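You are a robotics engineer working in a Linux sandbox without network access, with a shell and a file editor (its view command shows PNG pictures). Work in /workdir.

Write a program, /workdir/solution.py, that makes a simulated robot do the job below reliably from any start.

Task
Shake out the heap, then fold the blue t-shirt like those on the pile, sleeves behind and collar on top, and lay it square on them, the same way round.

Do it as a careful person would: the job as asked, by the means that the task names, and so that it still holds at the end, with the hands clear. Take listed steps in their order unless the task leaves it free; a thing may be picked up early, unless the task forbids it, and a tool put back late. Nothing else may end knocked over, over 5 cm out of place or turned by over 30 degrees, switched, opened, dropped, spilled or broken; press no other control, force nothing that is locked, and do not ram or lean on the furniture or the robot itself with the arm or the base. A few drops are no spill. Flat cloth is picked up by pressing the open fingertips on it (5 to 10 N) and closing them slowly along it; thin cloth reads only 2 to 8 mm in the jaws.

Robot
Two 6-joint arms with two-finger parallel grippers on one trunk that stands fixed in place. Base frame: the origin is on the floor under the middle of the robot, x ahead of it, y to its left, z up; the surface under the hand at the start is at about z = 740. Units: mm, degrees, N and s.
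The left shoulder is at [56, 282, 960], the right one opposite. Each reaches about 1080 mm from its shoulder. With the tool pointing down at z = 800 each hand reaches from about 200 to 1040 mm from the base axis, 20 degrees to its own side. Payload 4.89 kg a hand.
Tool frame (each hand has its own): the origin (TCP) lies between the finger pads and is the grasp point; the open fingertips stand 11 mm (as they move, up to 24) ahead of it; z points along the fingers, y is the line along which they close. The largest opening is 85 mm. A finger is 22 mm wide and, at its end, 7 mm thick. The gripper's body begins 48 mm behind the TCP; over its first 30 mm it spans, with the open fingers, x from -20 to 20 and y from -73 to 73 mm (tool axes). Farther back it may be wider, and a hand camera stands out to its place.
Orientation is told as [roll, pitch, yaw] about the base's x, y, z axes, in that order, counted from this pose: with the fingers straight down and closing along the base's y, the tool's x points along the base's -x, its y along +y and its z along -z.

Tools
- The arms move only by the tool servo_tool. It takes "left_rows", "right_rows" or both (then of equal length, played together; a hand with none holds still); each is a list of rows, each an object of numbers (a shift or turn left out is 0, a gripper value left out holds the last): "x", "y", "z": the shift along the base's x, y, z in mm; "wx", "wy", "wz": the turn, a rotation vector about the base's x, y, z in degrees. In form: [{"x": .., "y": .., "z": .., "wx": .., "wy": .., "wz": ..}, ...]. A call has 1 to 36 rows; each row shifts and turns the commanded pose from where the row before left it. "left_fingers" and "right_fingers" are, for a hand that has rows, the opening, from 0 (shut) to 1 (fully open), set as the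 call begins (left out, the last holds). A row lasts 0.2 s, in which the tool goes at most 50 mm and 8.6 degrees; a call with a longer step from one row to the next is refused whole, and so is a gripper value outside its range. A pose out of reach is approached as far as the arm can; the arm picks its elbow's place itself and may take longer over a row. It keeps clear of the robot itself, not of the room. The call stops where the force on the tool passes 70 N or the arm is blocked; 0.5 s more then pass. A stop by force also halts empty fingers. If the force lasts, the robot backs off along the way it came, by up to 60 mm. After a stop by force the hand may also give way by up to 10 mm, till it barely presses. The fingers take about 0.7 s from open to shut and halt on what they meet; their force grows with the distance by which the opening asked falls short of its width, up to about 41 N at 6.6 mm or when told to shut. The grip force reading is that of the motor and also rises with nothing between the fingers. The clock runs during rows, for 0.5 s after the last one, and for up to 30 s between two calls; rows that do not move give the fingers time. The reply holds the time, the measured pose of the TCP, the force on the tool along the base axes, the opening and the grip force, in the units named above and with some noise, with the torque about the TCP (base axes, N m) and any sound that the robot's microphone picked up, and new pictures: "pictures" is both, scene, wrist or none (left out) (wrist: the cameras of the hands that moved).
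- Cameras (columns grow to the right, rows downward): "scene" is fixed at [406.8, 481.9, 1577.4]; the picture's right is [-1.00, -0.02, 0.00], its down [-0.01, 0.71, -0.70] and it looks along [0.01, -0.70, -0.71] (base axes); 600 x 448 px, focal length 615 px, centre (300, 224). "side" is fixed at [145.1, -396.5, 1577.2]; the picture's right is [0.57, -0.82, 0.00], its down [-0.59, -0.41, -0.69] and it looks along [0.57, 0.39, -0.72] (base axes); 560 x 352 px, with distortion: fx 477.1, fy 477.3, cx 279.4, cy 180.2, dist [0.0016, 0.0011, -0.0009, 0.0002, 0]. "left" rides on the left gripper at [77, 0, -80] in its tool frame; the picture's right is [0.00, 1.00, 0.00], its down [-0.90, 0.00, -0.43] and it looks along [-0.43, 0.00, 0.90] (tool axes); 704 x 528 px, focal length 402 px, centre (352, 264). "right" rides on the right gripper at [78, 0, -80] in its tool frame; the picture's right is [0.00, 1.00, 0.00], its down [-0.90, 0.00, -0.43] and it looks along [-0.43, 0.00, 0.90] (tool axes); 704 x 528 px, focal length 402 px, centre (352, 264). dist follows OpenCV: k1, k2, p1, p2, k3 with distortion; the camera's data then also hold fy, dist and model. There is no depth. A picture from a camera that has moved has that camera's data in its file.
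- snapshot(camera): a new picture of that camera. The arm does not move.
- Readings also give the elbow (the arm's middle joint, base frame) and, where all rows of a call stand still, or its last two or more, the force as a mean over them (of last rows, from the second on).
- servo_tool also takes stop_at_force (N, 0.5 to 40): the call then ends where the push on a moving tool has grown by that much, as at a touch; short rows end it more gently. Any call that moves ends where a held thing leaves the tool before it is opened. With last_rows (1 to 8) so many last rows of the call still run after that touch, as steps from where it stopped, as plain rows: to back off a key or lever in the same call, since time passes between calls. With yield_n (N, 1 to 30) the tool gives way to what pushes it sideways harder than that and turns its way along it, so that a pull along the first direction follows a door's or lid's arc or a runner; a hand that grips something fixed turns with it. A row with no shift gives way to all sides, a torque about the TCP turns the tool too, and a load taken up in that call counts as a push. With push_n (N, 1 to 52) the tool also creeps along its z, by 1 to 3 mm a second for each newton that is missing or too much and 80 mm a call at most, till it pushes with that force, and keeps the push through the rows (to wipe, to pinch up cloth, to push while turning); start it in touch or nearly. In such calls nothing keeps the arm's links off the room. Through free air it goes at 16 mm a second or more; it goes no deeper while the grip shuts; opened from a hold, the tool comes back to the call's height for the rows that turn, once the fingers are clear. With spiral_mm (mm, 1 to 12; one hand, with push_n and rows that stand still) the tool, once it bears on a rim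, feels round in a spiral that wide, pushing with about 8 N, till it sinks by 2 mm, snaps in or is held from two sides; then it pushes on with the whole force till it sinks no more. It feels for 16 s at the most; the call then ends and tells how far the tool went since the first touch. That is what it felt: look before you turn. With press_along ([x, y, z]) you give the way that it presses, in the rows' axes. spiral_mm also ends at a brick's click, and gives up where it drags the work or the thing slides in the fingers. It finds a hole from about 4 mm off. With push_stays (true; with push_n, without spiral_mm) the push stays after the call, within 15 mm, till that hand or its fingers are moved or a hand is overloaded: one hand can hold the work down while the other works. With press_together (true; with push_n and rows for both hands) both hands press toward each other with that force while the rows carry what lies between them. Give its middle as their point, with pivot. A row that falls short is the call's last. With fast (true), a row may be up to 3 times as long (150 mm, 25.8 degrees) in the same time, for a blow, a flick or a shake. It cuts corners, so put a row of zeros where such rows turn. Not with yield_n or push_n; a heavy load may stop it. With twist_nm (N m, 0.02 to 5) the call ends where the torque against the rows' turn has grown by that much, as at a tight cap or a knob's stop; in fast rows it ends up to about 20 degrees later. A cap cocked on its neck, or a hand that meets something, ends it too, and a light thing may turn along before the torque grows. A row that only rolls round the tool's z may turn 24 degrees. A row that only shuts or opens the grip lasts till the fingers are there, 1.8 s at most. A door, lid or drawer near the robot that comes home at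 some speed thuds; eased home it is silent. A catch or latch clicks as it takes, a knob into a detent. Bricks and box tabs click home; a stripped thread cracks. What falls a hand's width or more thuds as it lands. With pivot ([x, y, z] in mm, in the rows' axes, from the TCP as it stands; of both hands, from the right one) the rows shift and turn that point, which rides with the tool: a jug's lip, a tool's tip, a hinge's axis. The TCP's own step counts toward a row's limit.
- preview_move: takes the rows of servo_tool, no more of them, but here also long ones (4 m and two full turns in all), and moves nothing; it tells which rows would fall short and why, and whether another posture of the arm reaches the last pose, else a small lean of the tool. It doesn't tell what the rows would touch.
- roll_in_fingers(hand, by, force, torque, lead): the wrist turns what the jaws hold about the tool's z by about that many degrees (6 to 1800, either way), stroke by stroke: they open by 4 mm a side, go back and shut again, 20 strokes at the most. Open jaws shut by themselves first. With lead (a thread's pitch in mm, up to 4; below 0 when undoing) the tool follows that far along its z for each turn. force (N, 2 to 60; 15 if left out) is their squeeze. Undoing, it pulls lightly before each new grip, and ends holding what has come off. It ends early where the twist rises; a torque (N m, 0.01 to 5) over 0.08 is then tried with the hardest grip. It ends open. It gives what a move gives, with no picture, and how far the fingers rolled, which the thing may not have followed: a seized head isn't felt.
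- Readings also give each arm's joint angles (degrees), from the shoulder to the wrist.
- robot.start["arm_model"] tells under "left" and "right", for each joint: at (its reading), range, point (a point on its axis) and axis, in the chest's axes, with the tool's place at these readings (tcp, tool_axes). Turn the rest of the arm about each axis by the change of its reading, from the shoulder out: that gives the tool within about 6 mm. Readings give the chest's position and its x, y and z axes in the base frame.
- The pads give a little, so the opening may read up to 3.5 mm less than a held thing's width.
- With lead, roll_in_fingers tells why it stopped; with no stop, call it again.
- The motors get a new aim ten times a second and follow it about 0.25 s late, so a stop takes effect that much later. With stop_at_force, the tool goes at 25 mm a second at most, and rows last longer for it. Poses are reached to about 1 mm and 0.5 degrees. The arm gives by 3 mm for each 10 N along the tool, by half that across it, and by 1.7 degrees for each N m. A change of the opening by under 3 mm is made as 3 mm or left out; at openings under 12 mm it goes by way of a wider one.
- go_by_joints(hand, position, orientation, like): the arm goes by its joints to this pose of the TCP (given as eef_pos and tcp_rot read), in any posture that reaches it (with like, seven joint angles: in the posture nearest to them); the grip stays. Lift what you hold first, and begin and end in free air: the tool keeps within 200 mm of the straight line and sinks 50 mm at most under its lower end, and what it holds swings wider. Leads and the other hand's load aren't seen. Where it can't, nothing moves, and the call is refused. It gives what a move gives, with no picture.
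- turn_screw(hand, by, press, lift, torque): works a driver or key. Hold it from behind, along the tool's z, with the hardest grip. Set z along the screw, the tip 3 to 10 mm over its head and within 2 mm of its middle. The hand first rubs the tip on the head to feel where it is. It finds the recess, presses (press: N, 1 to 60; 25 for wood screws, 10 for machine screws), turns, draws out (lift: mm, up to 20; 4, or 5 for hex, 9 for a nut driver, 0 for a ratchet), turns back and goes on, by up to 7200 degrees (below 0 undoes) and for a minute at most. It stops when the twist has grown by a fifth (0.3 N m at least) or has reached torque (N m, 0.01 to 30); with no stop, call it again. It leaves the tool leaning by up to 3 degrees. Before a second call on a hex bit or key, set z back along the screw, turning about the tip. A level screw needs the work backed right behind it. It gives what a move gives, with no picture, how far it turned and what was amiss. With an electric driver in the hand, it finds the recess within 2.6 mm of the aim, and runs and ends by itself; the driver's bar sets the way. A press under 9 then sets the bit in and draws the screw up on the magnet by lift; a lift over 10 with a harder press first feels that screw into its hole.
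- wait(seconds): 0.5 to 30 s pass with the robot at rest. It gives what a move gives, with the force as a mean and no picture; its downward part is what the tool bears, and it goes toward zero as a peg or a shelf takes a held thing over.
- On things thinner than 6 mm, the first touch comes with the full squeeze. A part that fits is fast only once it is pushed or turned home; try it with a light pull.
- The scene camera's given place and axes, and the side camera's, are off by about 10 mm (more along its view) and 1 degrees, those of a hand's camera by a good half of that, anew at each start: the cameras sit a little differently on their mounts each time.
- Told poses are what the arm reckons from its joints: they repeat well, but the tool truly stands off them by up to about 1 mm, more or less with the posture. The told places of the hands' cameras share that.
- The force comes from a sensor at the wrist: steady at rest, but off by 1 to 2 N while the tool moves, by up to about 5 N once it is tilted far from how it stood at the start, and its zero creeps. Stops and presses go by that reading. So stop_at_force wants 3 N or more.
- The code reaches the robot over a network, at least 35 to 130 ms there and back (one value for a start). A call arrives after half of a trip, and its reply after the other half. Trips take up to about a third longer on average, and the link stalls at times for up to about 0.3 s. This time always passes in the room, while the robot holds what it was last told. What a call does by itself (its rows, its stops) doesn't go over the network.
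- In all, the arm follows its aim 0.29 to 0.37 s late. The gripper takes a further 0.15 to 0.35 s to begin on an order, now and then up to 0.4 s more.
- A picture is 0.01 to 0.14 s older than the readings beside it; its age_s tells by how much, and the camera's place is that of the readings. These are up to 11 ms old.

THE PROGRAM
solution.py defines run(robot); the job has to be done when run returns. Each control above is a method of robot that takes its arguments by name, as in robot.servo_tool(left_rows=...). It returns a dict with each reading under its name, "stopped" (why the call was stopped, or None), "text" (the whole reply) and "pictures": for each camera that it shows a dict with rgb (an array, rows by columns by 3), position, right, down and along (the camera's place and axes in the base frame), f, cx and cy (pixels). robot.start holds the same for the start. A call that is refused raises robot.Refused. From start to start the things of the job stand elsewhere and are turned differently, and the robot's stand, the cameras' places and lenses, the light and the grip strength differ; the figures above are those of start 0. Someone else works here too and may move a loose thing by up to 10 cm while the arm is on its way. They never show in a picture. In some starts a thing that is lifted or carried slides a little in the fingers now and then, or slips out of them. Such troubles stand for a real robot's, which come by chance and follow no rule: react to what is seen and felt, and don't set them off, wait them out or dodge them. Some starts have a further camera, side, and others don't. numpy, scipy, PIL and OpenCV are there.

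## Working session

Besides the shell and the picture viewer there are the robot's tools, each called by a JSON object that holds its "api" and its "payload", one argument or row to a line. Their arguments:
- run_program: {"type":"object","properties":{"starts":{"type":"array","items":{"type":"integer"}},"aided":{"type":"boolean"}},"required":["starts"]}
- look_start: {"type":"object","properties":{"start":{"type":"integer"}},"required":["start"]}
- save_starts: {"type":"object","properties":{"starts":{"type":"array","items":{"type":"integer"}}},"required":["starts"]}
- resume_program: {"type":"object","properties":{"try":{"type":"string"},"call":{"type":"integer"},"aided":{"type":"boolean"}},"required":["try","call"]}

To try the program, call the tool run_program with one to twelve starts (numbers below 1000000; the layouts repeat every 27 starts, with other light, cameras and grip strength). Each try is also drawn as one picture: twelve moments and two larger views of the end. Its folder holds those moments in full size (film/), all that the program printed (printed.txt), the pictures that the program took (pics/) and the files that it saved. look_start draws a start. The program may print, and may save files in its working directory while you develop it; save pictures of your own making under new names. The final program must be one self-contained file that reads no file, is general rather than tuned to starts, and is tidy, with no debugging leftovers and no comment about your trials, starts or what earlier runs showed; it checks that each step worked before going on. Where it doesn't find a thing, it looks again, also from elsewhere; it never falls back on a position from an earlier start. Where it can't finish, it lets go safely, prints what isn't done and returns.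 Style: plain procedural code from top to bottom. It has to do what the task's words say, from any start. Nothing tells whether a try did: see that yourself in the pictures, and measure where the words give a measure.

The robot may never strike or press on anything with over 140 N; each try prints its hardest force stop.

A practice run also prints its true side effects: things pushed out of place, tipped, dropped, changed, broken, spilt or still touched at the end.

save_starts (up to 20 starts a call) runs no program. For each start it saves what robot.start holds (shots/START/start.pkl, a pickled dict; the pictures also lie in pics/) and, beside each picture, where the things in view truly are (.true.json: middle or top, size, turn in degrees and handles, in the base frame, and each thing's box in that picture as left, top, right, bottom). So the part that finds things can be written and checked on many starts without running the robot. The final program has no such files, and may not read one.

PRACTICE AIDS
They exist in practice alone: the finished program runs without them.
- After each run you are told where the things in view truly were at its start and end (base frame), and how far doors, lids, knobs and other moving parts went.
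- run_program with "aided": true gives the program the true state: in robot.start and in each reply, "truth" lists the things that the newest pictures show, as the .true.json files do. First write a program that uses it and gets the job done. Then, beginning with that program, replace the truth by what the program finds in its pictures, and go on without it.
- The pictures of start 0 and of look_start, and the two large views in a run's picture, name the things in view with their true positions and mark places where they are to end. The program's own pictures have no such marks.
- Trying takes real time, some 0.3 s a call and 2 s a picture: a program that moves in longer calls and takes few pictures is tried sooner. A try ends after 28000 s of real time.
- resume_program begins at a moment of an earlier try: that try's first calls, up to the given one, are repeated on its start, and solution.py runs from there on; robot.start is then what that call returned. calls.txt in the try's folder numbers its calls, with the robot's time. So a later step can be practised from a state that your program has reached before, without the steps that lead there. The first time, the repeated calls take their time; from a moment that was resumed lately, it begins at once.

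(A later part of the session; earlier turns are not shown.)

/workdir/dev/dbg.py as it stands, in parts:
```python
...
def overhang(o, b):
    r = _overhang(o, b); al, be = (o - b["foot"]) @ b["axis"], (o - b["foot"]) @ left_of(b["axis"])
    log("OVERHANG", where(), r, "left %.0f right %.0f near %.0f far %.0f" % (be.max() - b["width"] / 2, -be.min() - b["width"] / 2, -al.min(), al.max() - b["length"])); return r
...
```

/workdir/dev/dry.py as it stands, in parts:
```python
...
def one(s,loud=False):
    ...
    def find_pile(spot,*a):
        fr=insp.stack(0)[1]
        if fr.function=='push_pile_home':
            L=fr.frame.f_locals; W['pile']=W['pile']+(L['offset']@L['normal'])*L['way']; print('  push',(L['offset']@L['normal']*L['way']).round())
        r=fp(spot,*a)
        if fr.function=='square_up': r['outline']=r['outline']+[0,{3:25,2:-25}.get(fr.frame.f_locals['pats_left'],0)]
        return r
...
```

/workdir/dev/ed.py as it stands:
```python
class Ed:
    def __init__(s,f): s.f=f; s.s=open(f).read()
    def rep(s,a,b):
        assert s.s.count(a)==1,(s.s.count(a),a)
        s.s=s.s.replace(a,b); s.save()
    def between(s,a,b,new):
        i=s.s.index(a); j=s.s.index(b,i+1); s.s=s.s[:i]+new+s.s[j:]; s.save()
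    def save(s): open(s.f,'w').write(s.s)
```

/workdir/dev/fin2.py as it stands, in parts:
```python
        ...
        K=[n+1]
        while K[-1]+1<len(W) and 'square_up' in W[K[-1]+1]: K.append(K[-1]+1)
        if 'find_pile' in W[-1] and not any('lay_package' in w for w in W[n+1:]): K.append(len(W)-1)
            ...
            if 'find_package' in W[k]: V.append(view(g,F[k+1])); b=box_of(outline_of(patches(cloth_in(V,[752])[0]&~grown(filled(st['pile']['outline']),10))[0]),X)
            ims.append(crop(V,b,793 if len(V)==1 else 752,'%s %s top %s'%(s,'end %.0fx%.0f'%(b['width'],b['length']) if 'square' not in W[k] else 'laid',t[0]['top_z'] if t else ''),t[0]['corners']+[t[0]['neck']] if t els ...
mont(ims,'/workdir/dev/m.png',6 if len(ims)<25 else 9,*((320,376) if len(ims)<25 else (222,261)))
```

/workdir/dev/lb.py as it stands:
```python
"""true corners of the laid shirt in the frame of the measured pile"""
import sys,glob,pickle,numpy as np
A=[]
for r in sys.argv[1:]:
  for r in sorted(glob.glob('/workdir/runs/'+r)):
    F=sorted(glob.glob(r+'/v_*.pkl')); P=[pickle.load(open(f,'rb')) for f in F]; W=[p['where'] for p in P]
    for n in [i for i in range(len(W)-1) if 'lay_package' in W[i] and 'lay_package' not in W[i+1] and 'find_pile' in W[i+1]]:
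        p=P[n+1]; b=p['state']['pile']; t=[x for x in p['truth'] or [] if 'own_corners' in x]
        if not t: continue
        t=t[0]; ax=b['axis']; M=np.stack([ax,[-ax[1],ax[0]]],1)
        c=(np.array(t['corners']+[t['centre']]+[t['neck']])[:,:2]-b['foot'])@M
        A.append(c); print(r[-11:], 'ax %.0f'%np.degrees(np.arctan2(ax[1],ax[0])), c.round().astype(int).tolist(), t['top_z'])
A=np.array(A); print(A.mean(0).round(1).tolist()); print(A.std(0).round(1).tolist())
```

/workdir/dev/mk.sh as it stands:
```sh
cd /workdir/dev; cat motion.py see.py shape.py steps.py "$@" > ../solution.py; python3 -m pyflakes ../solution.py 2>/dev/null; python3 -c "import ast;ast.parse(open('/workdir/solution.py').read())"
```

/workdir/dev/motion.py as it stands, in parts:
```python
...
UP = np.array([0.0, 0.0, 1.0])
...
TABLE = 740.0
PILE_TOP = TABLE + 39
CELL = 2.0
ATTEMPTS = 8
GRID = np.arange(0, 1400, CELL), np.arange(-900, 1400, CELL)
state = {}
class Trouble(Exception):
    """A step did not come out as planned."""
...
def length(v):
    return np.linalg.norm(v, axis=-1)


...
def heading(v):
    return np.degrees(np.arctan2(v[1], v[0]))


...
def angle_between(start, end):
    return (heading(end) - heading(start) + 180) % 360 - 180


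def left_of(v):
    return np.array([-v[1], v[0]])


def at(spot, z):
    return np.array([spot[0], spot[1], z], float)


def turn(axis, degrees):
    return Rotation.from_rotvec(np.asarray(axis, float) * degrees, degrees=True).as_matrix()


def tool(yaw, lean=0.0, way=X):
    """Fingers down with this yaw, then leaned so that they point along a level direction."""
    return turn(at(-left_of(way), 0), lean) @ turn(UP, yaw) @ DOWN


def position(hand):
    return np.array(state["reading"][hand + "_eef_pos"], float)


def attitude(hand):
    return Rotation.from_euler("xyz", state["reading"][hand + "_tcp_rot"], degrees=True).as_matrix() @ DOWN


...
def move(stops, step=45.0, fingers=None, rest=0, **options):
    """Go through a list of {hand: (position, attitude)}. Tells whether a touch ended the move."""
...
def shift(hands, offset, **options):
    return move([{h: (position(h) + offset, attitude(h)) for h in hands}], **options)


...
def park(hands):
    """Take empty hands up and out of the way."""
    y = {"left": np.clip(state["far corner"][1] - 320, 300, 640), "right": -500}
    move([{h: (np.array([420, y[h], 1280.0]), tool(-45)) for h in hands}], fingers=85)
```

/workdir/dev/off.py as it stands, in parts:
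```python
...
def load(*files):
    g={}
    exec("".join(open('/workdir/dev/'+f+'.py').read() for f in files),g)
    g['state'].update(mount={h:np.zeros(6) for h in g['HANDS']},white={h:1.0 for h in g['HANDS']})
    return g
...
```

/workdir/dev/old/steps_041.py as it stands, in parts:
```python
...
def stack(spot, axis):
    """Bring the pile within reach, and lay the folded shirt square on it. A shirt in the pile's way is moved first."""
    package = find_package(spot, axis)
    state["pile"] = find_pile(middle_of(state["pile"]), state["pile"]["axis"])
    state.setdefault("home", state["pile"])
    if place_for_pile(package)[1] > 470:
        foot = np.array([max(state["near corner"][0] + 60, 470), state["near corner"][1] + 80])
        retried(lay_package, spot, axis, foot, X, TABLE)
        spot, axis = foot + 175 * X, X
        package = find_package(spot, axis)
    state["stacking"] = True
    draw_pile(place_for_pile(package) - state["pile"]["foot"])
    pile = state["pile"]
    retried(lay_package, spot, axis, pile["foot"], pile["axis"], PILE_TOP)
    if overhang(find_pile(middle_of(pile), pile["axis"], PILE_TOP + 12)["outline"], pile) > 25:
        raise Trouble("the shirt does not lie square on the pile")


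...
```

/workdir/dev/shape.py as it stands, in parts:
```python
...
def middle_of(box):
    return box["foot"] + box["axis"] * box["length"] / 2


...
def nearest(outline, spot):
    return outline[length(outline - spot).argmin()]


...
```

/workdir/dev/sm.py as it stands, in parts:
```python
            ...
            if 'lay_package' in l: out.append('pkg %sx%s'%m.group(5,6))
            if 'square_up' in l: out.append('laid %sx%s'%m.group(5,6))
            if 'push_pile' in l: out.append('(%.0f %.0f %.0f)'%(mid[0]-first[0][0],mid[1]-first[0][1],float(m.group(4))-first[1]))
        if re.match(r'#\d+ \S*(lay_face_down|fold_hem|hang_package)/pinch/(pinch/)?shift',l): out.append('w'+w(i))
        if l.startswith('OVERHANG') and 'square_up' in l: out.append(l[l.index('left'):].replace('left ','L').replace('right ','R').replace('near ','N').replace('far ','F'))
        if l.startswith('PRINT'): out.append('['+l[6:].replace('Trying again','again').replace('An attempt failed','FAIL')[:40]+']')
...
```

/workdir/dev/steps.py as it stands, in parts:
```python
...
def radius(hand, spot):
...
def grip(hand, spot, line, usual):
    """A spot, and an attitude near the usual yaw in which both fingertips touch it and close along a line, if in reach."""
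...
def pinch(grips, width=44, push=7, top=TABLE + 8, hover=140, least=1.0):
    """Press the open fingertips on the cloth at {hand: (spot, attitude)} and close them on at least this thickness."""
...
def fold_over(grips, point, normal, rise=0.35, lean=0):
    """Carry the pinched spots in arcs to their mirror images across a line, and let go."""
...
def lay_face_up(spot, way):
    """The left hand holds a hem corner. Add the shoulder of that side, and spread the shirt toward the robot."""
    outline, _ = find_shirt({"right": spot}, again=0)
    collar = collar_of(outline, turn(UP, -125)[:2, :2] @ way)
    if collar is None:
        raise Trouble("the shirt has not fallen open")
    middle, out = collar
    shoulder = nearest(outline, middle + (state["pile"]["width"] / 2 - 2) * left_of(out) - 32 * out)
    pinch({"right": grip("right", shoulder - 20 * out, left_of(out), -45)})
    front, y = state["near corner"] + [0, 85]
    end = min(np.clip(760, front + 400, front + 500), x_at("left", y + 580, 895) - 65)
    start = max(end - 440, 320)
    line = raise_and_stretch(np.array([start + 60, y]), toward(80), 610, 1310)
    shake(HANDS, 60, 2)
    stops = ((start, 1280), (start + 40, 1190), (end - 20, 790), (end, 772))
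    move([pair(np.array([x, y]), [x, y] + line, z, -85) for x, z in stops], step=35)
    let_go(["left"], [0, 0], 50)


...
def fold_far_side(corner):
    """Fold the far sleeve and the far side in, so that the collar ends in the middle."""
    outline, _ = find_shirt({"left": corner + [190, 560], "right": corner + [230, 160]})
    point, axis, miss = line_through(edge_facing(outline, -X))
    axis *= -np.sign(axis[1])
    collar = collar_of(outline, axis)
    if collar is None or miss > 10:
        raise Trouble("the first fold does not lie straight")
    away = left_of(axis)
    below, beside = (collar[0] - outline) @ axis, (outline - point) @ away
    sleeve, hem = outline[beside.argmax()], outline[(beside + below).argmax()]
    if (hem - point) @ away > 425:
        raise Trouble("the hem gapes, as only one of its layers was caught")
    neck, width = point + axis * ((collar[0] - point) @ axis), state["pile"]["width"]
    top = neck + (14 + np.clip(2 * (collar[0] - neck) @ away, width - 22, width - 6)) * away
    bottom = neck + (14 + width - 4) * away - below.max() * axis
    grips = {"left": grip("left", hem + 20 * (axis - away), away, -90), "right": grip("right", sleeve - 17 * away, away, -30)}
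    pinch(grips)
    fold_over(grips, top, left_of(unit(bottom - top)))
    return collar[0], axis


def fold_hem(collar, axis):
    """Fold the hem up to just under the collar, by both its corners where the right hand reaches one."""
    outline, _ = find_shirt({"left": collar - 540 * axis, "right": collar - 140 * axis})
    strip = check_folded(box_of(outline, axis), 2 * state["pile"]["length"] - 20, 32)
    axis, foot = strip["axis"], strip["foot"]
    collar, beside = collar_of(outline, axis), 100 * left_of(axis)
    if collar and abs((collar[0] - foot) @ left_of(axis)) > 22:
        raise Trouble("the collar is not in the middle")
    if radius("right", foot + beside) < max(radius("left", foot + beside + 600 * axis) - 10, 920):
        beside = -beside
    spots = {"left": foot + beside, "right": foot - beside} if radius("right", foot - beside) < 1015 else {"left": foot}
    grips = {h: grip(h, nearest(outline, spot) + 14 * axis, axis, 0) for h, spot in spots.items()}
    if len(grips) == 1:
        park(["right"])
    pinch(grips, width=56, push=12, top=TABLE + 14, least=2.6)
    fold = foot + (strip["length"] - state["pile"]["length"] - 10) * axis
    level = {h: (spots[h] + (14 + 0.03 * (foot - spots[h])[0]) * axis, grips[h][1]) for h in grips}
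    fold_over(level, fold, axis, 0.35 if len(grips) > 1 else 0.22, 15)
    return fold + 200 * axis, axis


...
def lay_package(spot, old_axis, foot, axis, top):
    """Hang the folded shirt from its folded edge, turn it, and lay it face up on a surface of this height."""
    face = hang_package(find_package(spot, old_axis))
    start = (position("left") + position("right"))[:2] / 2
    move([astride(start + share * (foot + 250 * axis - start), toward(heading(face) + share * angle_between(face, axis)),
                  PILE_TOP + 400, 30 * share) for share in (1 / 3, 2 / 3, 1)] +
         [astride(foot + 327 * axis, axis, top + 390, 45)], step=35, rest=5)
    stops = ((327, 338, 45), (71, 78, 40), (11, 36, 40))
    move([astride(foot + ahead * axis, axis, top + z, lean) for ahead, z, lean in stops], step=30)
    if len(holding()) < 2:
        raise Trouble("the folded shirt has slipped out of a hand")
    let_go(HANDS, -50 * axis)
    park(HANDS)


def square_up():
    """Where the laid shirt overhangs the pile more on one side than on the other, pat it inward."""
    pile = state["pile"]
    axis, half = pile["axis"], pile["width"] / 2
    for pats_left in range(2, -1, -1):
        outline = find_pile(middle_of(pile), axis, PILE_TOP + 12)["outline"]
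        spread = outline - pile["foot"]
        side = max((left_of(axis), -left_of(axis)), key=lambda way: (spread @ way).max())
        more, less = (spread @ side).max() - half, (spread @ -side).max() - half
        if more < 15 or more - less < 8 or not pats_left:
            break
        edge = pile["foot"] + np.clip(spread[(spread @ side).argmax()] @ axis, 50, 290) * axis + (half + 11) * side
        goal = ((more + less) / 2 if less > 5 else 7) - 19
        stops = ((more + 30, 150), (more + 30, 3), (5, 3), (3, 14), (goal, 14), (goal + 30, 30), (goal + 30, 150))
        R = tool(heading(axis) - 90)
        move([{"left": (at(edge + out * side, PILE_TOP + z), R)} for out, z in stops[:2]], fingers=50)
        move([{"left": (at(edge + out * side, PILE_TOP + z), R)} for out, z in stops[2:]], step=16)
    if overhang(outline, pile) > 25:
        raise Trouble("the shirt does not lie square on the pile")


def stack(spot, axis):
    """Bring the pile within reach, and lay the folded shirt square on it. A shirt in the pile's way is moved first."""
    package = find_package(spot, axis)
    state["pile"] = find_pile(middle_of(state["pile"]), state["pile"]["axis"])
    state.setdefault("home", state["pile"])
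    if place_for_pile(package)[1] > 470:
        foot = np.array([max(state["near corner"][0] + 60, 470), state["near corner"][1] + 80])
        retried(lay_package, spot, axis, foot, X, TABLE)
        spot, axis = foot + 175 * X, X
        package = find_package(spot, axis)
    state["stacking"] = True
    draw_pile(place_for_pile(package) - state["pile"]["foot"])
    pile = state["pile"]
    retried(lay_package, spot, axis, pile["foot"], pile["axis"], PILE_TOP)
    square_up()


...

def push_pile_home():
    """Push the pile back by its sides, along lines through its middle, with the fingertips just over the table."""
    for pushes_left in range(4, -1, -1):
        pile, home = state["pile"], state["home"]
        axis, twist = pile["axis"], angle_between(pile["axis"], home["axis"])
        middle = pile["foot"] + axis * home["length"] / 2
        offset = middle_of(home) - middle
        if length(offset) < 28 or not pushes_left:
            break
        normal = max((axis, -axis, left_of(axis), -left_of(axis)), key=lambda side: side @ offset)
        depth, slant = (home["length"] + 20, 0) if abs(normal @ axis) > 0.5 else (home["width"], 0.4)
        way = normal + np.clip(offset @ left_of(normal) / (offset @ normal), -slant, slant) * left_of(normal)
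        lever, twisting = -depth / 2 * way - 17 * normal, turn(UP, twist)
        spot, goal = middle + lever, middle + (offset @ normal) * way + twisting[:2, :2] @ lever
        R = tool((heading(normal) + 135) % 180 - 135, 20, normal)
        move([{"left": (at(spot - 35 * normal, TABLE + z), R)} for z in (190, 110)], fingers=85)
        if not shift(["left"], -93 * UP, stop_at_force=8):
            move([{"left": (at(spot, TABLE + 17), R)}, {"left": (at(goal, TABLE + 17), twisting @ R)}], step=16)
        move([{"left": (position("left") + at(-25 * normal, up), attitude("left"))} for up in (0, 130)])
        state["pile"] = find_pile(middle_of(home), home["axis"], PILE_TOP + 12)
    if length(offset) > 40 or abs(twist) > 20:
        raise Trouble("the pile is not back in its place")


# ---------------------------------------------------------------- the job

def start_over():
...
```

View /workdir/dev/m.png

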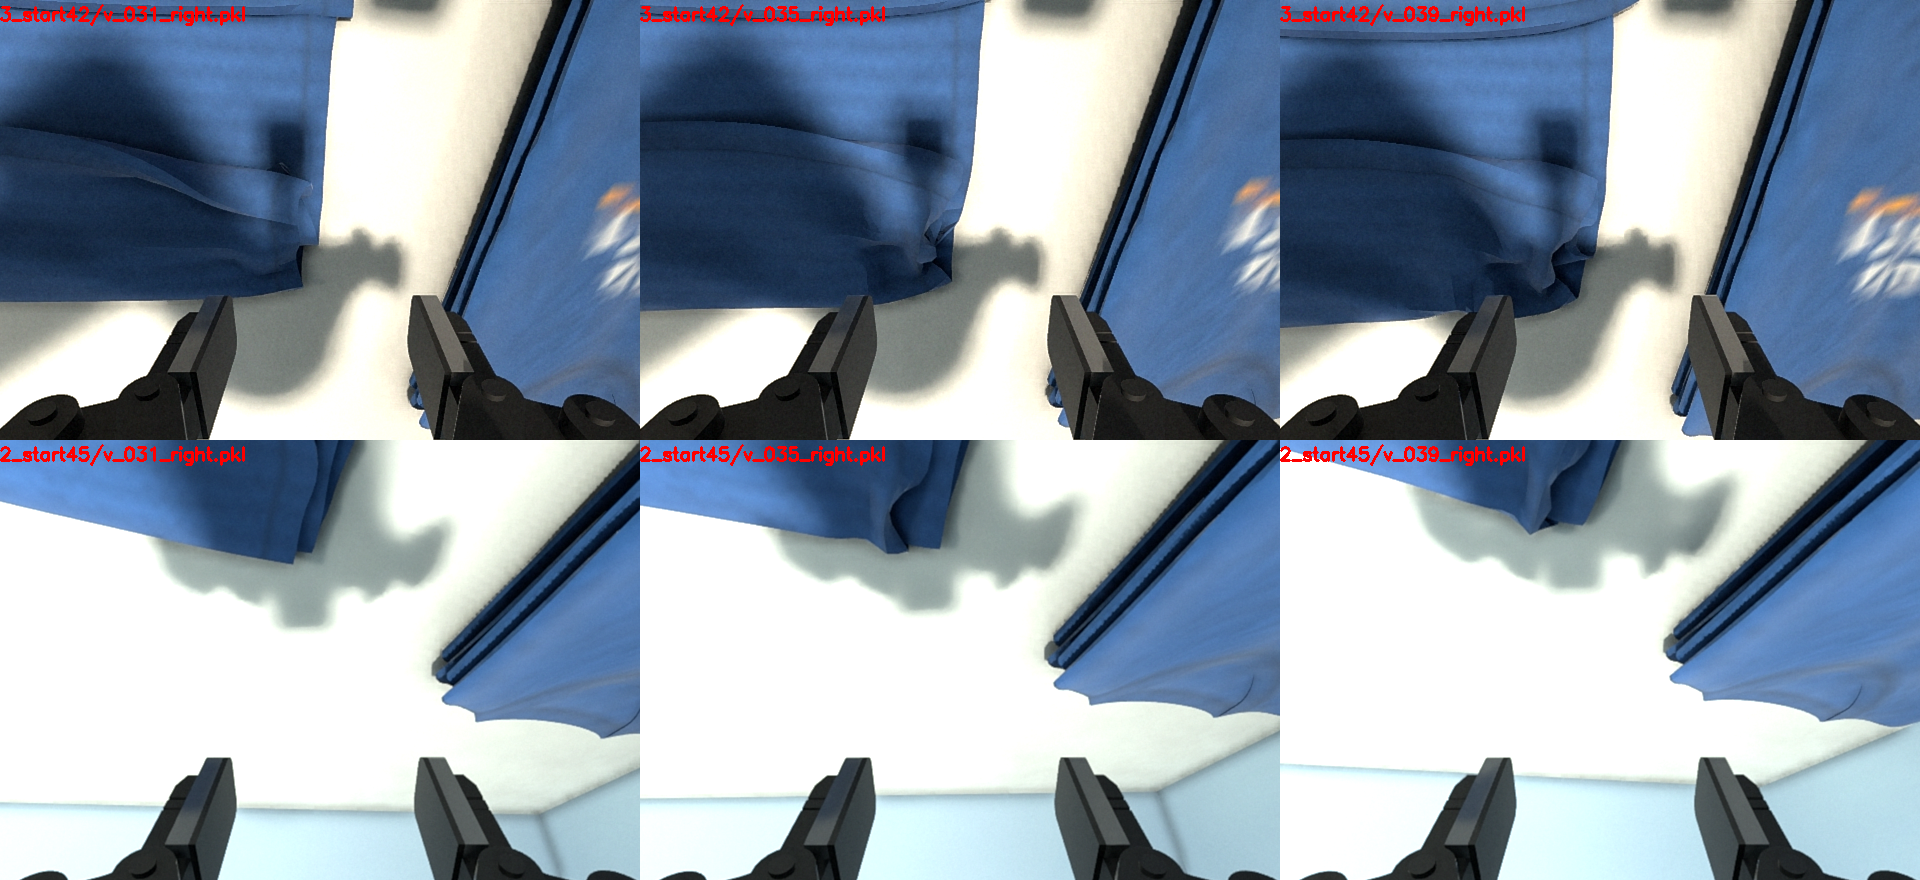

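```bash
cd /workdir/dev; for f in motion see shape steps; do cp $f.py old/${f}_043.py; done
python3 - <<'E'
from ed import Ed
e=Ed('steps.py')
e.between('def square_up():','def stack(','')
e.rep('''    square_up()
''','''    if overhang(find_pile(middle_of(pile), pile["axis"], PILE_TOP + 12)["outline"], pile) > 25:
        raise Trouble("the shirt does not lie square on the pile")
''')
e.between('def push_pile_home():','# ---------------------------------------------------------------- the job','''def push_pile_home():
    """Push the pile back by its sides, low down and through its middle. Under a brisk push its top shirt creeps least."""
    for pushes_left in range(4, -1, -1):
        pile, home = state["pile"], state["home"]
        axis, twist = pile["axis"], angle_between(pile["axis"], home["axis"])
        middle = pile["foot"] + axis * home["length"] / 2
        offset, spread = middle_of(home) - middle, max(pile["width"] - home["width"], 0)
        if (length(offset) < 28 and spread < 35) or not pushes_left:
            break
        normal = max((axis, -axis, left_of(axis), -left_of(axis)), key=lambda side: side @ offset)
        depth, slant = (home["length"] + 20, 0) if abs(normal @ axis) > 0.5 else (home["width"], 0.4)
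        way = normal + np.clip(offset @ left_of(normal) / (offset @ normal), -slant, slant) * left_of(normal)
        lever, twisting = -depth / 2 * way - 19 * normal, turn(UP, twist)
        spot, goal = middle + lever, middle + (offset @ normal) * way + twisting[:2, :2] @ lever
        R = tool((heading(normal) + 135) % 180 - 135, 12, normal)
        move([{"left": (at(spot - (35 + spread / 2) * normal, TABLE + z), R)} for z in (190, 110)], fingers=85)
        if not shift(["left"], (PUSH_HEIGHT - position("left")[2]) * UP, stop_at_force=8):
            move([{"left": (at(spot + 12 * normal, PUSH_HEIGHT), R)}], step=12)
            move([{"left": (at(goal, PUSH_HEIGHT), twisting @ R)}], step=40)
        move([{"left": (position("left") + at(-25 * normal, up), attitude("left"))} for up in (0, 130)])
        state["pile"] = find_pile(middle_of(home), home["axis"], PILE_TOP + 12)
    if length(offset) > 40 or abs(twist) > 20 or spread > 45:
        raise Trouble("the pile does not stand square in its place")


''')
e.between('''    spots = {"left": foot + beside, "right"''','''    return fold + 200''','''    depths = [d for d in range(14, 115, 5) if radius("right", foot - beside + d * axis) < 1002]
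    spots = {"left": foot + beside, "right": foot - beside} if depths else {"left": foot}
    inward = min(depths, default=14) * axis
    grips = {h: grip(h, nearest(outline, spot) + inward, axis, 0) for h, spot in spots.items()}
    if not depths:
        park(["right"])
    pinch(grips, width=56, push=12, top=TABLE + 14, least=2.6)
    fold = foot + (strip["length"] - state["pile"]["length"] - 10) * axis
    level = {h: (spots[h] + inward + 0.03 * (foot - spots[h])[0] * axis, grips[h][1]) for h in grips}
    fold_over(level, fold, axis, 0.35 if depths else 0.22, 15)
''')
e.rep('"""Fold the hem up to just under the collar, by both its corners where the right hand reaches one."""','"""Fold the hem up to just under the collar: by both sides, as near the hem as the right hand reaches, else by its middle."""')
e.rep('(state["pile"]["width"] / 2 - 2) * left_of(out)','(state["pile"]["width"] / 2 - 7) * left_of(out)')
e.rep('stops = ((327, 338, 45), (71, 78, 40), (11, 36, 40))','stops = ((329, 338, 45), (74, 78, 40), (14, 36, 40))')
e=Ed('motion.py')
e.rep('PILE_TOP = TABLE + 39\n','PILE_TOP = TABLE + 39\nPUSH_HEIGHT = TABLE + 14.5\n')
E
sed -i "/square_up/d" dry.py
sed -i "s/if 'square_up' in l: out.append('laid/if 'stack\/find_pile' in l and any('pkg' in o for o in out): out.append('laid/; s/l.startswith('OVERHANG') and 'square_up' in l/re.match(r'OVERHANG \\\\S*\/stack ',l)/" sm.py; cat sm.py | sed -n 8,18p
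cat st2.py; python3 st2.py 2>&1 | tail -15
```

```text
        m=re.match(r'BOX (\S+) foot \[(.*?)\] mid \[(.*?)\] axis (\S+) w (\d+) l (\d+)',l)
        if m:
            mid=[float(x) for x in m.group(3).split(',')]
            if 'find_things' in l: first=mid,float(m.group(4)); out.append('pile %sx%s'%m.group(5,6))
            if 'fold_hem' in l: out.append('strip %sx%s'%m.group(5,6))
            if 'lay_package' in l: out.append('pkg %sx%s'%m.group(5,6))
            if 'stack/find_pile' in l and any('pkg' in o for o in out): out.append('laid %sx%s'%m.group(5,6))
            if 'push_pile' in l: out.append('(%.0f %.0f %.0f)'%(mid[0]-first[0][0],mid[1]-first[0][1],float(m.group(4))-first[1]))
        if re.match(r'#\d+ \S*(lay_face_down|fold_hem|hang_package)/pinch/(pinch/)?shift',l): out.append('w'+w(i))
        if re.match(r'OVERHANG \S*/stack ',l): out.append(l[l.index('left'):].replace('left ','L').replace('right ','R').replace('near ','N').replace('far ','F'))
        if l.startswith('PRINT'): out.append('['+l[6:].replace('Trying again','again').replace('An attempt failed','FAIL')[:40]+']')
"""statistics of the face-down lay and of the strip"""
from off import *
g=load('motion','see','shape','steps'); st=g['state']; globals().update({k:v for k,v in g.items() if callable(v) or k in 'X Y'.split()})
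from off import view
for r in sys.argv[1:]:
  for r in sorted(glob.glob('/workdir/runs/'+r)):
    F=sorted(glob.glob(r+'/v_*.pkl')); P=[pickle.load(open(f,'rb')) for f in F]; W=[p['where'] for p in P]; s=r.split('/')[-1].replace('start','')
    for n in range(1,len(W)):
        key=[k for k in ('fold_far_side/find_shirt','fold_hem/find_shirt') if k in W[n] and k not in W[n-1]]
        if not key: continue
        j=[i for i in range(n,min(n+4,len(W))) if all(key[0] in w for w in W[n:i+1])]
        st.update(P[n]['state']); V=[view(g,F[i]) for i in j]
        o=outline_of(patches(cloth_in(V,[744])[0]&~grown(filled(st['pile']['outline']),10))[0])
        if 'far' in key[0]:
            point,axis,miss=line_through(edge_facing(o,-X)); axis*=-np.sign(axis[1]); c=collar_of(o,axis)
            if not c: print(s,'no collar'); continue
            below,beside=(c[0]-o)@axis,(o-point)@left_of(axis); k=(below+beside).argmax()
            print('\n%-7s miss %.1f collar %3.0f ang %4.1f hem beside %3.0f below %3.0f/%3.0f sleeve %3.0f'%(s,miss,(c[0]-point)@left_of(axis),angle_between(axis,c[1]),beside[k],below[k],below.max(),beside.max()),end='')
        else:
            b=box_of(o,-Y); c=collar_of(o,b['axis'])
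            print(' | strip %3.0f x %3.0f over %2.0f collar %s'%(b['width'],b['length'],overhang(o,b),'%3.0f ang %4.1f'%((c[0]-b['foot'])@left_of(b['axis']),angle_between(b['axis'],c[1])) if c else '?'),end='')
```

```bash
cd /workdir/dev; python3 st2.py '043*' 2>&1 | tail -15; echo; timeout 550 python3 dry.py 7 17 26 8 18 15 0 2>&1 | tail -60
```

```text
043_31  miss 2.2 collar 127 ang -3.0 hem beside 366 below 662/695 sleeve 490 | strip 254 x 679 over 15 collar   8 ang -1.7
043_33  miss 2.6 collar 129 ang -4.5 hem beside 370 below 670/695 sleeve 493 | strip 260 x 683 over  9 collar   4 ang -1.3
043_39  miss 2.4 collar 126 ang -3.1 hem beside 362 below 665/695 sleeve 486 | strip 262 x 680 over 11 collar   2 ang -2.4
043_42  miss 1.1 collar 133 ang -2.1 hem beside 369 below 662/688 sleeve 491 | strip 255 x 678 over  9 collar   7 ang -2.2 | strip 259 x 668 over 11 collar   3 ang -3.0 | strip 257 x 670 over 10 collar   1 ang -3.9
043_45  miss 2.0 collar 125 ang -4.9 hem beside 378 below 651/697 sleeve 492 | strip 241 x 682 over 14 collar  20 ang -2.2
043_46  miss 2.6 collar 124 ang -4.6 hem beside 376 below 656/696 sleeve 495 | strip 259 x 683 over 14 collar  -1 ang -3.4
043_48  miss 0.9 collar 132 ang -1.7 hem beside 338 below 671/678 sleeve 488 | strip 266 x 671 over  6 collar   7 ang -1.0
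043_52  miss 3.2 collar 125 ang -2.5 hem beside 357 below 658/682 sleeve 495 | strip 251 x 671 over  9 collar   7 ang -1.4
043_61  miss 3.3 collar 116 ang -3.9 hem beside 377 below 655/704 sleeve 498 | strip 250 x 684 over 20 collar  -7 ang -3.8
043_62  miss 2.8 collar 127 ang -5.1 hem beside 372 below 659/690 sleeve 501 | strip 253 x 682 over 10 collar   5 ang -3.7
043_71  miss 1.5 collar 120 ang -4.6 hem beside 385 below 659/703 sleeve 498 | strip 256 x 686 over 16 collar  -2 ang -3.7
043_80  miss 2.6 collar 130 ang -5.2 hem beside 383 below 667/702 sleeve 506 | strip 257 x 686 over 14 collar   4 ang -3.9
layout 7 [350.  28.] (584, 997, -94)
  grip turned -20 lean 30 right [812. 194.] ['lay_face_up', 'retried']
  grip turned -20 lean 34 right [885. 152.] ['fold_far_side', 'retried']
  grip turned 5 lean 12 right [630. 326.] ['hang_package', 'lay_package']
  draw [ -14. -567.] foot [395. 442.]
  push [ 14. 567.]
  sim 279 s, cpu 2
layout 17 [ 300. -122.] (590, 840, -90)
  grip turned -10 lean 18 right [905.   4.] ['fold_far_side', 'retried']
  grip turned 30 lean 34 right [459. 494.] ['fold_hem', 'retried']
  draw [  23. -479.] foot [437. 361.]
  push [-24. 479.]
  sim 236 s, cpu 1
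layout 26 [350. -72.] (563, 943, -90)
  grip turned -15 lean 14 right [791. 148.] ['lay_face_up', 'retried']
  grip turned -20 lean 30 right [929.  52.] ['fold_far_side', 'retried']
  grip turned 30 lean 34 right [481. 484.] ['fold_hem', 'retried']
  draw [  17. -533.] foot [405. 410.]
  push [-16. 533.]
  sim 238 s, cpu 1
layout 8 [ 450. -172.] (727, 800, -97)
  grip turned 25 lean 26 right [859. 104.] ['lay_face_up', 'retried']
  grip turned -20 lean 22 right [949. -49.] ['fold_far_side', 'retried']
  grip turned 20 lean 24 right [501. 444.] ['fold_hem', 'retried']
  draw [ -76. -473.] foot [476. 349.]
  push [ 76. 473.]
  sim 236 s, cpu 2
layout 18 [ 550. -472.] (810, 510, -80)
  grip turned -45 lean 32 right [1049. -272.] ['fold_far_side', 'retried']
  grip turned 5 lean 24 right [803. 218.] ['fold_hem', 'retried']
  draw [ -54. -395.] foot [583.  84.]
  push [ 55. 396.]
  sim 237 s, cpu 2
layout 15 [ 500. -472.] (790, 500, -90)
  grip turned -20 lean 24 right [ 999. -271.] ['fold_far_side', 'retried']
  grip turned 5 lean 12 right [755. 218.] ['fold_hem', 'retried']
  draw [ -50. -413.] foot [564.  87.]
  push [ 50. 413.]
  sim 233 s, cpu 2
layout 0 [ 250. -472.] (530, 508, -105)
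  draw [ 128. -392.] foot [488. 162.]
  push [-43. 369.]
  push [-85.  23.]
  sim 243 s, cpu 2
```

```bash
cd /workdir/dev; python3 - <<'E'
from ed import Ed
e=Ed('steps.py')
e.rep('(state["pile"]["width"] / 2 - 7) * left_of(out)','(state["pile"]["width"] / 2 - 5) * left_of(out)')
e.rep('np.clip(2 * (collar[0] - neck) @ away, width - 22, width - 6)','np.clip(2 * (collar[0] - neck) @ away + 8, width - 17, width - 6)')
E
sh mk.sh dbg.py
```

```text
(no output)
```

{"api": "run_program", "payload": {
  "starts": [98,107,88,50,54,72,69,89],
  "aided": true
}}

```text
start 98: the program ran to its end; ended at 344 s after 160 calls; force stops 0; side effects: none; picture: runs/047_start98/film.png
truly, at the start (base frame, mm): blue t-shirt middle [478.0, 287.0, 784.0], its own corners (two of the hem, then the upper outer ends) [[392.0, 247.0, 745.0], [481.0, 308.0, 742.0], [445.0, 138.0, 752.0], [392.0, 320.0, 741.0]], the middle of its top edge [593.0, 294.0, 744.0], 12% lying open
truly, at the end (base frame, mm): blue t-shirt middle [595.0, 828.0, 793.0], its own corners (two of the hem, then the upper outer ends) [[744.0, 996.0, 787.0], [766.0, 803.0, 786.0], [660.0, 875.0, 792.0], [637.0, 796.0, 801.0]], the middle of its top edge [754.0, 860.0, 794.0], 26% lying open

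start 107: the program ran to its end; ended at 343 s after 161 calls; force stops 0; side effects: none; picture: runs/047_start107/film.png
truly, at the start (base frame, mm): blue t-shirt middle [566.0, 408.0, 784.0], its own corners (two of the hem, then the upper outer ends) [[471.0, 407.0, 744.0], [578.0, 427.0, 742.0], [477.0, 286.0, 752.0], [502.0, 473.0, 741.0]], the middle of its top edge [675.0, 368.0, 744.0], 12% lying open
truly, at the end (base frame, mm): blue t-shirt middle [551.0, 943.0, 791.0], its own corners (two of the hem, then the upper outer ends) [[733.0, 1071.0, 785.0], [710.0, 896.0, 789.0], [603.0, 994.0, 784.0], [601.0, 893.0, 794.0]], the middle of its top edge [717.0, 939.0, 787.0], 27% lying open

start 88: the program ran to its end; ended at 395 s after 181 calls; force stops 0; side effects: none; picture: runs/047_start88/film.png
truly, at the start (base frame, mm): blue t-shirt middle [561.0, 463.0, 784.0], its own corners (two of the hem, then the upper outer ends) [[468.0, 480.0, 744.0], [576.0, 479.0, 742.0], [449.0, 360.0, 752.0], [511.0, 539.0, 741.0]], the middle of its top edge [659.0, 402.0, 744.0], 12% lying open
truly, at the end (base frame, mm): blue t-shirt middle [580.0, 1002.0, 792.0], its own corners (two of the hem, then the upper outer ends) [[748.0, 1052.0, 784.0], [695.0, 918.0, 793.0], [674.0, 1039.0, 797.0], [656.0, 962.0, 804.0]], the middle of its top edge [753.0, 1007.0, 781.0], 28% lying open

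start 50: the program ran to its end; ended at 336 s after 160 calls; force stops 0; side effects: none; picture: runs/047_start50/film.png
truly, at the start (base frame, mm): blue t-shirt middle [506.0, 338.0, 784.0], its own corners (two of the hem, then the upper outer ends) [[414.0, 316.0, 745.0], [514.0, 359.0, 742.0], [444.0, 200.0, 752.0], [429.0, 388.0, 741.0]], the middle of its top edge [620.0, 322.0, 744.0], 12% lying open
truly, at the end (base frame, mm): blue t-shirt middle [576.0, 825.0, 792.0], its own corners (two of the hem, then the upper outer ends) [[753.0, 954.0, 780.0], [734.0, 776.0, 787.0], [633.0, 870.0, 795.0], [635.0, 779.0, 798.0]], the middle of its top edge [742.0, 828.0, 781.0], 27% lying open

start 54: the program ran to its end; ended at 337 s after 167 calls; force stops 0; side effects: none; picture: runs/047_start54/film.png
truly, at the start (base frame, mm): blue t-shirt middle [502.0, -75.0, 784.0], its own corners (two of the hem, then the upper outer ends) [[410.0, -94.0, 744.0], [510.0, -54.0, 742.0], [437.0, -212.0, 752.0], [427.0, -23.0, 741.0]], the middle of its top edge [616.0, -94.0, 744.0], 12% lying open; folded blue t-shirt middle [530.0, 508.0, 769.0], turned -105.0 degrees; folded blue t-shirt middle [544.0, 514.0, 749.0], turned -107.0 degrees
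truly, at the end (base frame, mm): blue t-shirt middle [509.0, 511.0, 792.0], its own corners (two of the hem, then the upper outer ends) [[686.0, 535.0, 784.0], [631.0, 387.0, 784.0], [597.0, 535.0, 790.0], [552.0, 451.0, 802.0]], the middle of its top edge [677.0, 478.0, 781.0], 27% lying open

start 72: the program ran to its end; ended at 332 s after 160 calls; force stops 0; side effects: none; picture: runs/047_start72/film.png
truly, at the start (base frame, mm): blue t-shirt middle [769.0, -55.0, 784.0], its own corners (two of the hem, then the upper outer ends) [[677.0, -31.0, 745.0], [786.0, -41.0, 742.0], [649.0, -148.0, 752.0], [725.0, 25.0, 741.0]], the middle of its top edge [862.0, -123.0, 744.0], 12% lying open
truly, at the end (base frame, mm): blue t-shirt middle [773.0, 513.0, 793.0], its own corners (two of the hem, then the upper outer ends) [[929.0, 562.0, 790.0], [918.0, 407.0, 786.0], [849.0, 562.0, 786.0], [829.0, 440.0, 810.0]], the middle of its top edge [938.0, 482.0, 781.0], 27% lying open

start 69: the program ran to its end; ended at 348 s after 160 calls; force stops 0; side effects: none; picture: runs/047_start69/film.png
truly, at the start (base frame, mm): blue t-shirt middle [769.0, -89.0, 784.0], its own corners (two of the hem, then the upper outer ends) [[676.0, -70.0, 745.0], [785.0, -74.0, 742.0], [654.0, -189.0, 752.0], [720.0, -11.0, 741.0]], the middle of its top edge [865.0, -152.0, 744.0], 12% lying open
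truly, at the end (base frame, mm): blue t-shirt middle [759.0, 489.0, 793.0], its own corners (two of the hem, then the upper outer ends) [[920.0, 526.0, 784.0], [901.0, 376.0, 791.0], [806.0, 549.0, 788.0], [824.0, 416.0, 793.0]], the middle of its top edge [930.0, 466.0, 781.0], 26% lying open

start 89: the program ran to its end; ended at 341 s after 160 calls; force stops 0; side effects: none; picture: runs/047_start89/film.png
truly, at the start (base frame, mm): blue t-shirt middle [676.0, 295.0, 784.0], its own corners (two of the hem, then the upper outer ends) [[582.0, 300.0, 744.0], [689.0, 312.0, 742.0], [578.0, 179.0, 752.0], [616.0, 364.0, 741.0]], the middle of its top edge [781.0, 247.0, 744.0], 12% lying open
truly, at the end (base frame, mm): blue t-shirt middle [709.0, 812.0, 791.0], its own corners (two of the hem, then the upper outer ends) [[901.0, 909.0, 789.0], [847.0, 736.0, 785.0], [783.0, 862.0, 791.0], [772.0, 748.0, 797.0]], the middle of its top edge [877.0, 774.0, 781.0], 28% lying open
```

```bash
cd /workdir/dev; python3 sm.py '047*'; python3 lb.py '047*'; sed -i "s/'square_up' in W\[K\[-1\]+1\]/'stack\/find_pile' in W[K[-1]+1]/; s/if 'square' not in W\[k\]/if 'stack\/find_pile' not in W[k]/" fin2.py; python3 fin2.py '047*'; grep -h "PINCH.*fold_hem" ../runs/047*/log.txt
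```

```text
047_107 pile 272x351 w3.5/3.5 strip 259x683 w5.5/4.0 pkg 272x330 w7.2/7.5 laid 277x350 L15 R7 N5 F-3 (4 4 4)
047_50 pile 268x350 w4.0/3.6 strip 256x679 w4.4/5.2 pkg 271x322 w7.6/7.2 laid 266x351 L10 R9 N10 F-3 (-13 2 2)
047_54 pile 270x349 w3.5/4.0 strip 262x681 w5.1/4.8 pkg 270x334 w8.3/8.0 laid 276x355 L12 R8 N6 F3 (116 -29 1) (-3 -0 0)
047_69 pile 269x349 w4.9/3.5 strip 252x676 w6.5/2.7 pkg 256x330 w7.6/7.3 laid 266x347 L9 R2 N8 F-5 (-1 2 3)
047_72 pile 269x350 w4.0/3.6 strip 245x680 w4.8/3.2 pkg 258x340 w7.6/8.0 laid 274x347 L11 R7 N2 F-2 (1 8 3)
047_88 pile 270x350 w3.6/3.2 strip 252x682 w6.0/85.2 pkg 251x346 w8.4/10.0 pkg 274x365 w8.8/10.4 laid 279x363 L19 R14 N8 F14 (12 5 2)
047_89 pile 271x350 w3.7/3.7 strip 248x681 w4.1/3.3 pkg 268x337 w7.8/8.9 laid 270x353 L23 R4 N13 F-4 (-0 10 4)
047_98 pile 270x351 w3.6/4.4 strip 256x686 w6.0/4.1 pkg 265x326 w6.8/7.7 laid 271x348 L4 R15 N2 F-4 (-24 -3 1)
47_start107 ax -1 [[11, 123], [-1, -123], [328, -132], [327, 144], [158, -3], [325, -10]] 820.0
047_start50 ax 4 [[13, 128], [-2, -126], [313, -134], [334, 134], [153, 0], [318, -13]] 820.0
047_start54 ax -15 [[6, -126], [331, -127], [318, 133], [1, 123], [161, 1], [332, 12]] 816.0
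047_start69 ax -7 [[1, -125], [320, -118], [313, 127], [-5, 116], [155, 1], [327, -1]] 828.0
047_start72 ax -4 [[1, -116], [327, -130], [309, 138], [1, 122], [162, -2], [328, -21]] 819.0
047_start88 ax -5 [[6, 119], [2, -112], [335, -142], [317, 147], [166, -1], [339, 18]] 820.0
047_start89 ax -8 [[-6, -116], [335, -116], [327, 143], [6, 121], [160, 0], [330, -16]] 816.0
047_start98 ax 9 [[14, 125], [2, -119], [320, -132], [333, 137], [157, -2], [319, 1]] 825.0
[[5.8, 1.6], [164.2, -121.2], [320.3, 0.1], [164.1, 130.4], [158.8, -0.7], [327.2, -3.7]]
[[6.4, 122.4], [163.9, 5.7], [8.5, 135.1], [163.4, 10.8], [3.8, 1.4], [6.1, 13.0]]
PINCH fold_and_stack/fold_hem {'left': ([686.0, 481.0], -1, 0), 'right': ([489.0, 492.0], 39, 34)}
PINCH fold_and_stack/fold_hem {'left': ([681.0, 479.0], -2, 0), 'right': ([481.0, 501.0], 43, 34)}
PINCH fold_and_stack/fold_hem {'left': ([415.0, 240.0], 0, 0), 'right': ([613.0, 232.0], 0, 0)}
PINCH fold_and_stack/fold_hem {'left': ([575.0, 242.0], -2, 0), 'right': ([775.0, 234.0], 8, 20)}
PINCH fold_and_stack/fold_hem {'left': ([618.0, 246.0], -3, 0), 'right': ([816.0, 236.0], 12, 32)}
PINCH fold_and_stack/fold_hem {'left': ([552.0, 650.0], -1, 0)}
PINCH fold_and_stack/fold_hem {'left': ([712.0, 466.0], 0, 0), 'right': ([513.0, 472.0], 30, 34)}
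PINCH fold_and_stack/fold_hem {'left': ([671.0, 478.0], -1, 0), 'right': ([475.0, 503.0], 44, 34)}
```

View /workdir/dev/m.png

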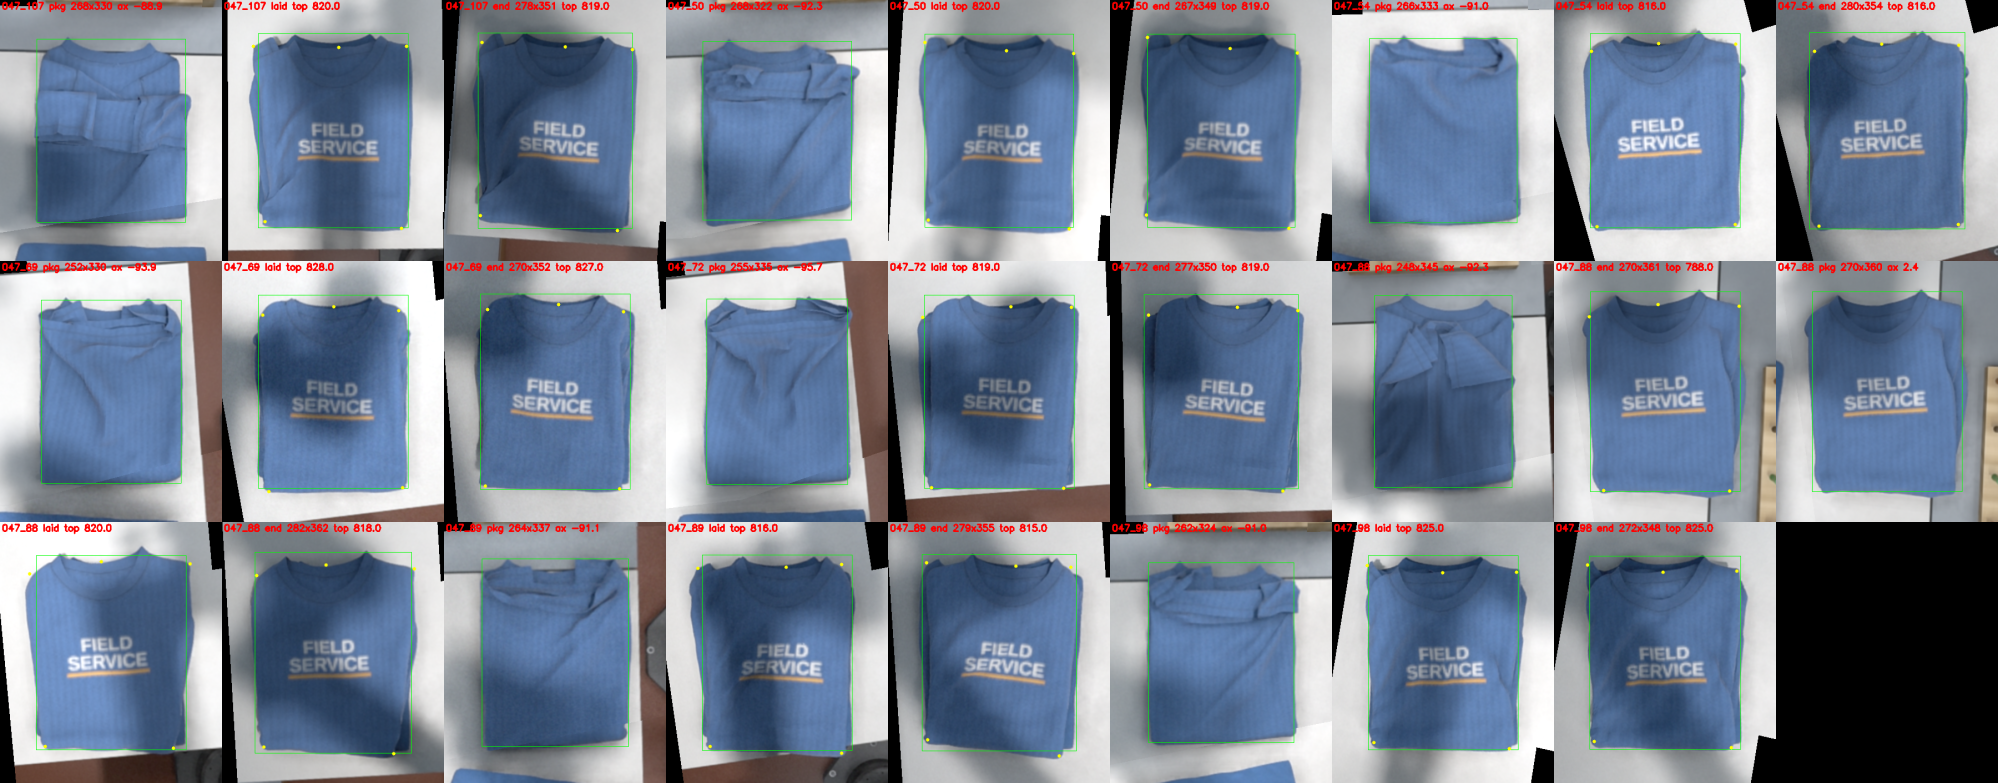

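```bash
cd /workdir/dev; cat > big.py <<'E'
"""big.py RUNS: last look at each stack, raw"""
import sys,glob,pickle,cv2,numpy as np
ims=[]
for r in sys.argv[1:]:
  for r in sorted(glob.glob('/workdir/runs/'+r)):
    p=pickle.load(open(sorted(glob.glob(r+'/v_*.pkl'))[-1],'rb')); im=p['rgb'][...,::-1].astype(float)
    b=(im[...,0]-im[...,2])/(im[...,0]+im[...,2]+6)>0.3; b[330:]=0
    n,l,s,c=cv2.connectedComponentsWithStats(b.astype(np.uint8)); k=1+np.argmin([1e9 if s[i,4]<20000 else abs(c[i,0]-352)+abs(c[i,1]-170) for i in range(1,n)])
    x=int(np.clip(c[k,0]-180,0,344)); y=int(np.clip(c[k,1]-155,0,200)); im=im[y:y+310,x:x+360]
    im=np.uint8(np.clip(im*130/np.median(im[100:200,120:240,0]),0,255)); im=cv2.resize(np.ascontiguousarray(np.rot90(im)),None,fx=1.5,fy=1.5,interpolation=cv2.INTER_CUBIC)
    cv2.putText(im,r.split('/')[-1],(5,18),0,0.6,(0,0,255),2); ims.append(im)
while len(ims)%4: ims.append(ims[0]*0)
cv2.imwrite('/workdir/dev/m.png',np.vstack([np.hstack(ims[i:i+4]) for i in range(0,len(ims),4)]))
E
python3 big.py '047*'
```

```text
(no output)
```

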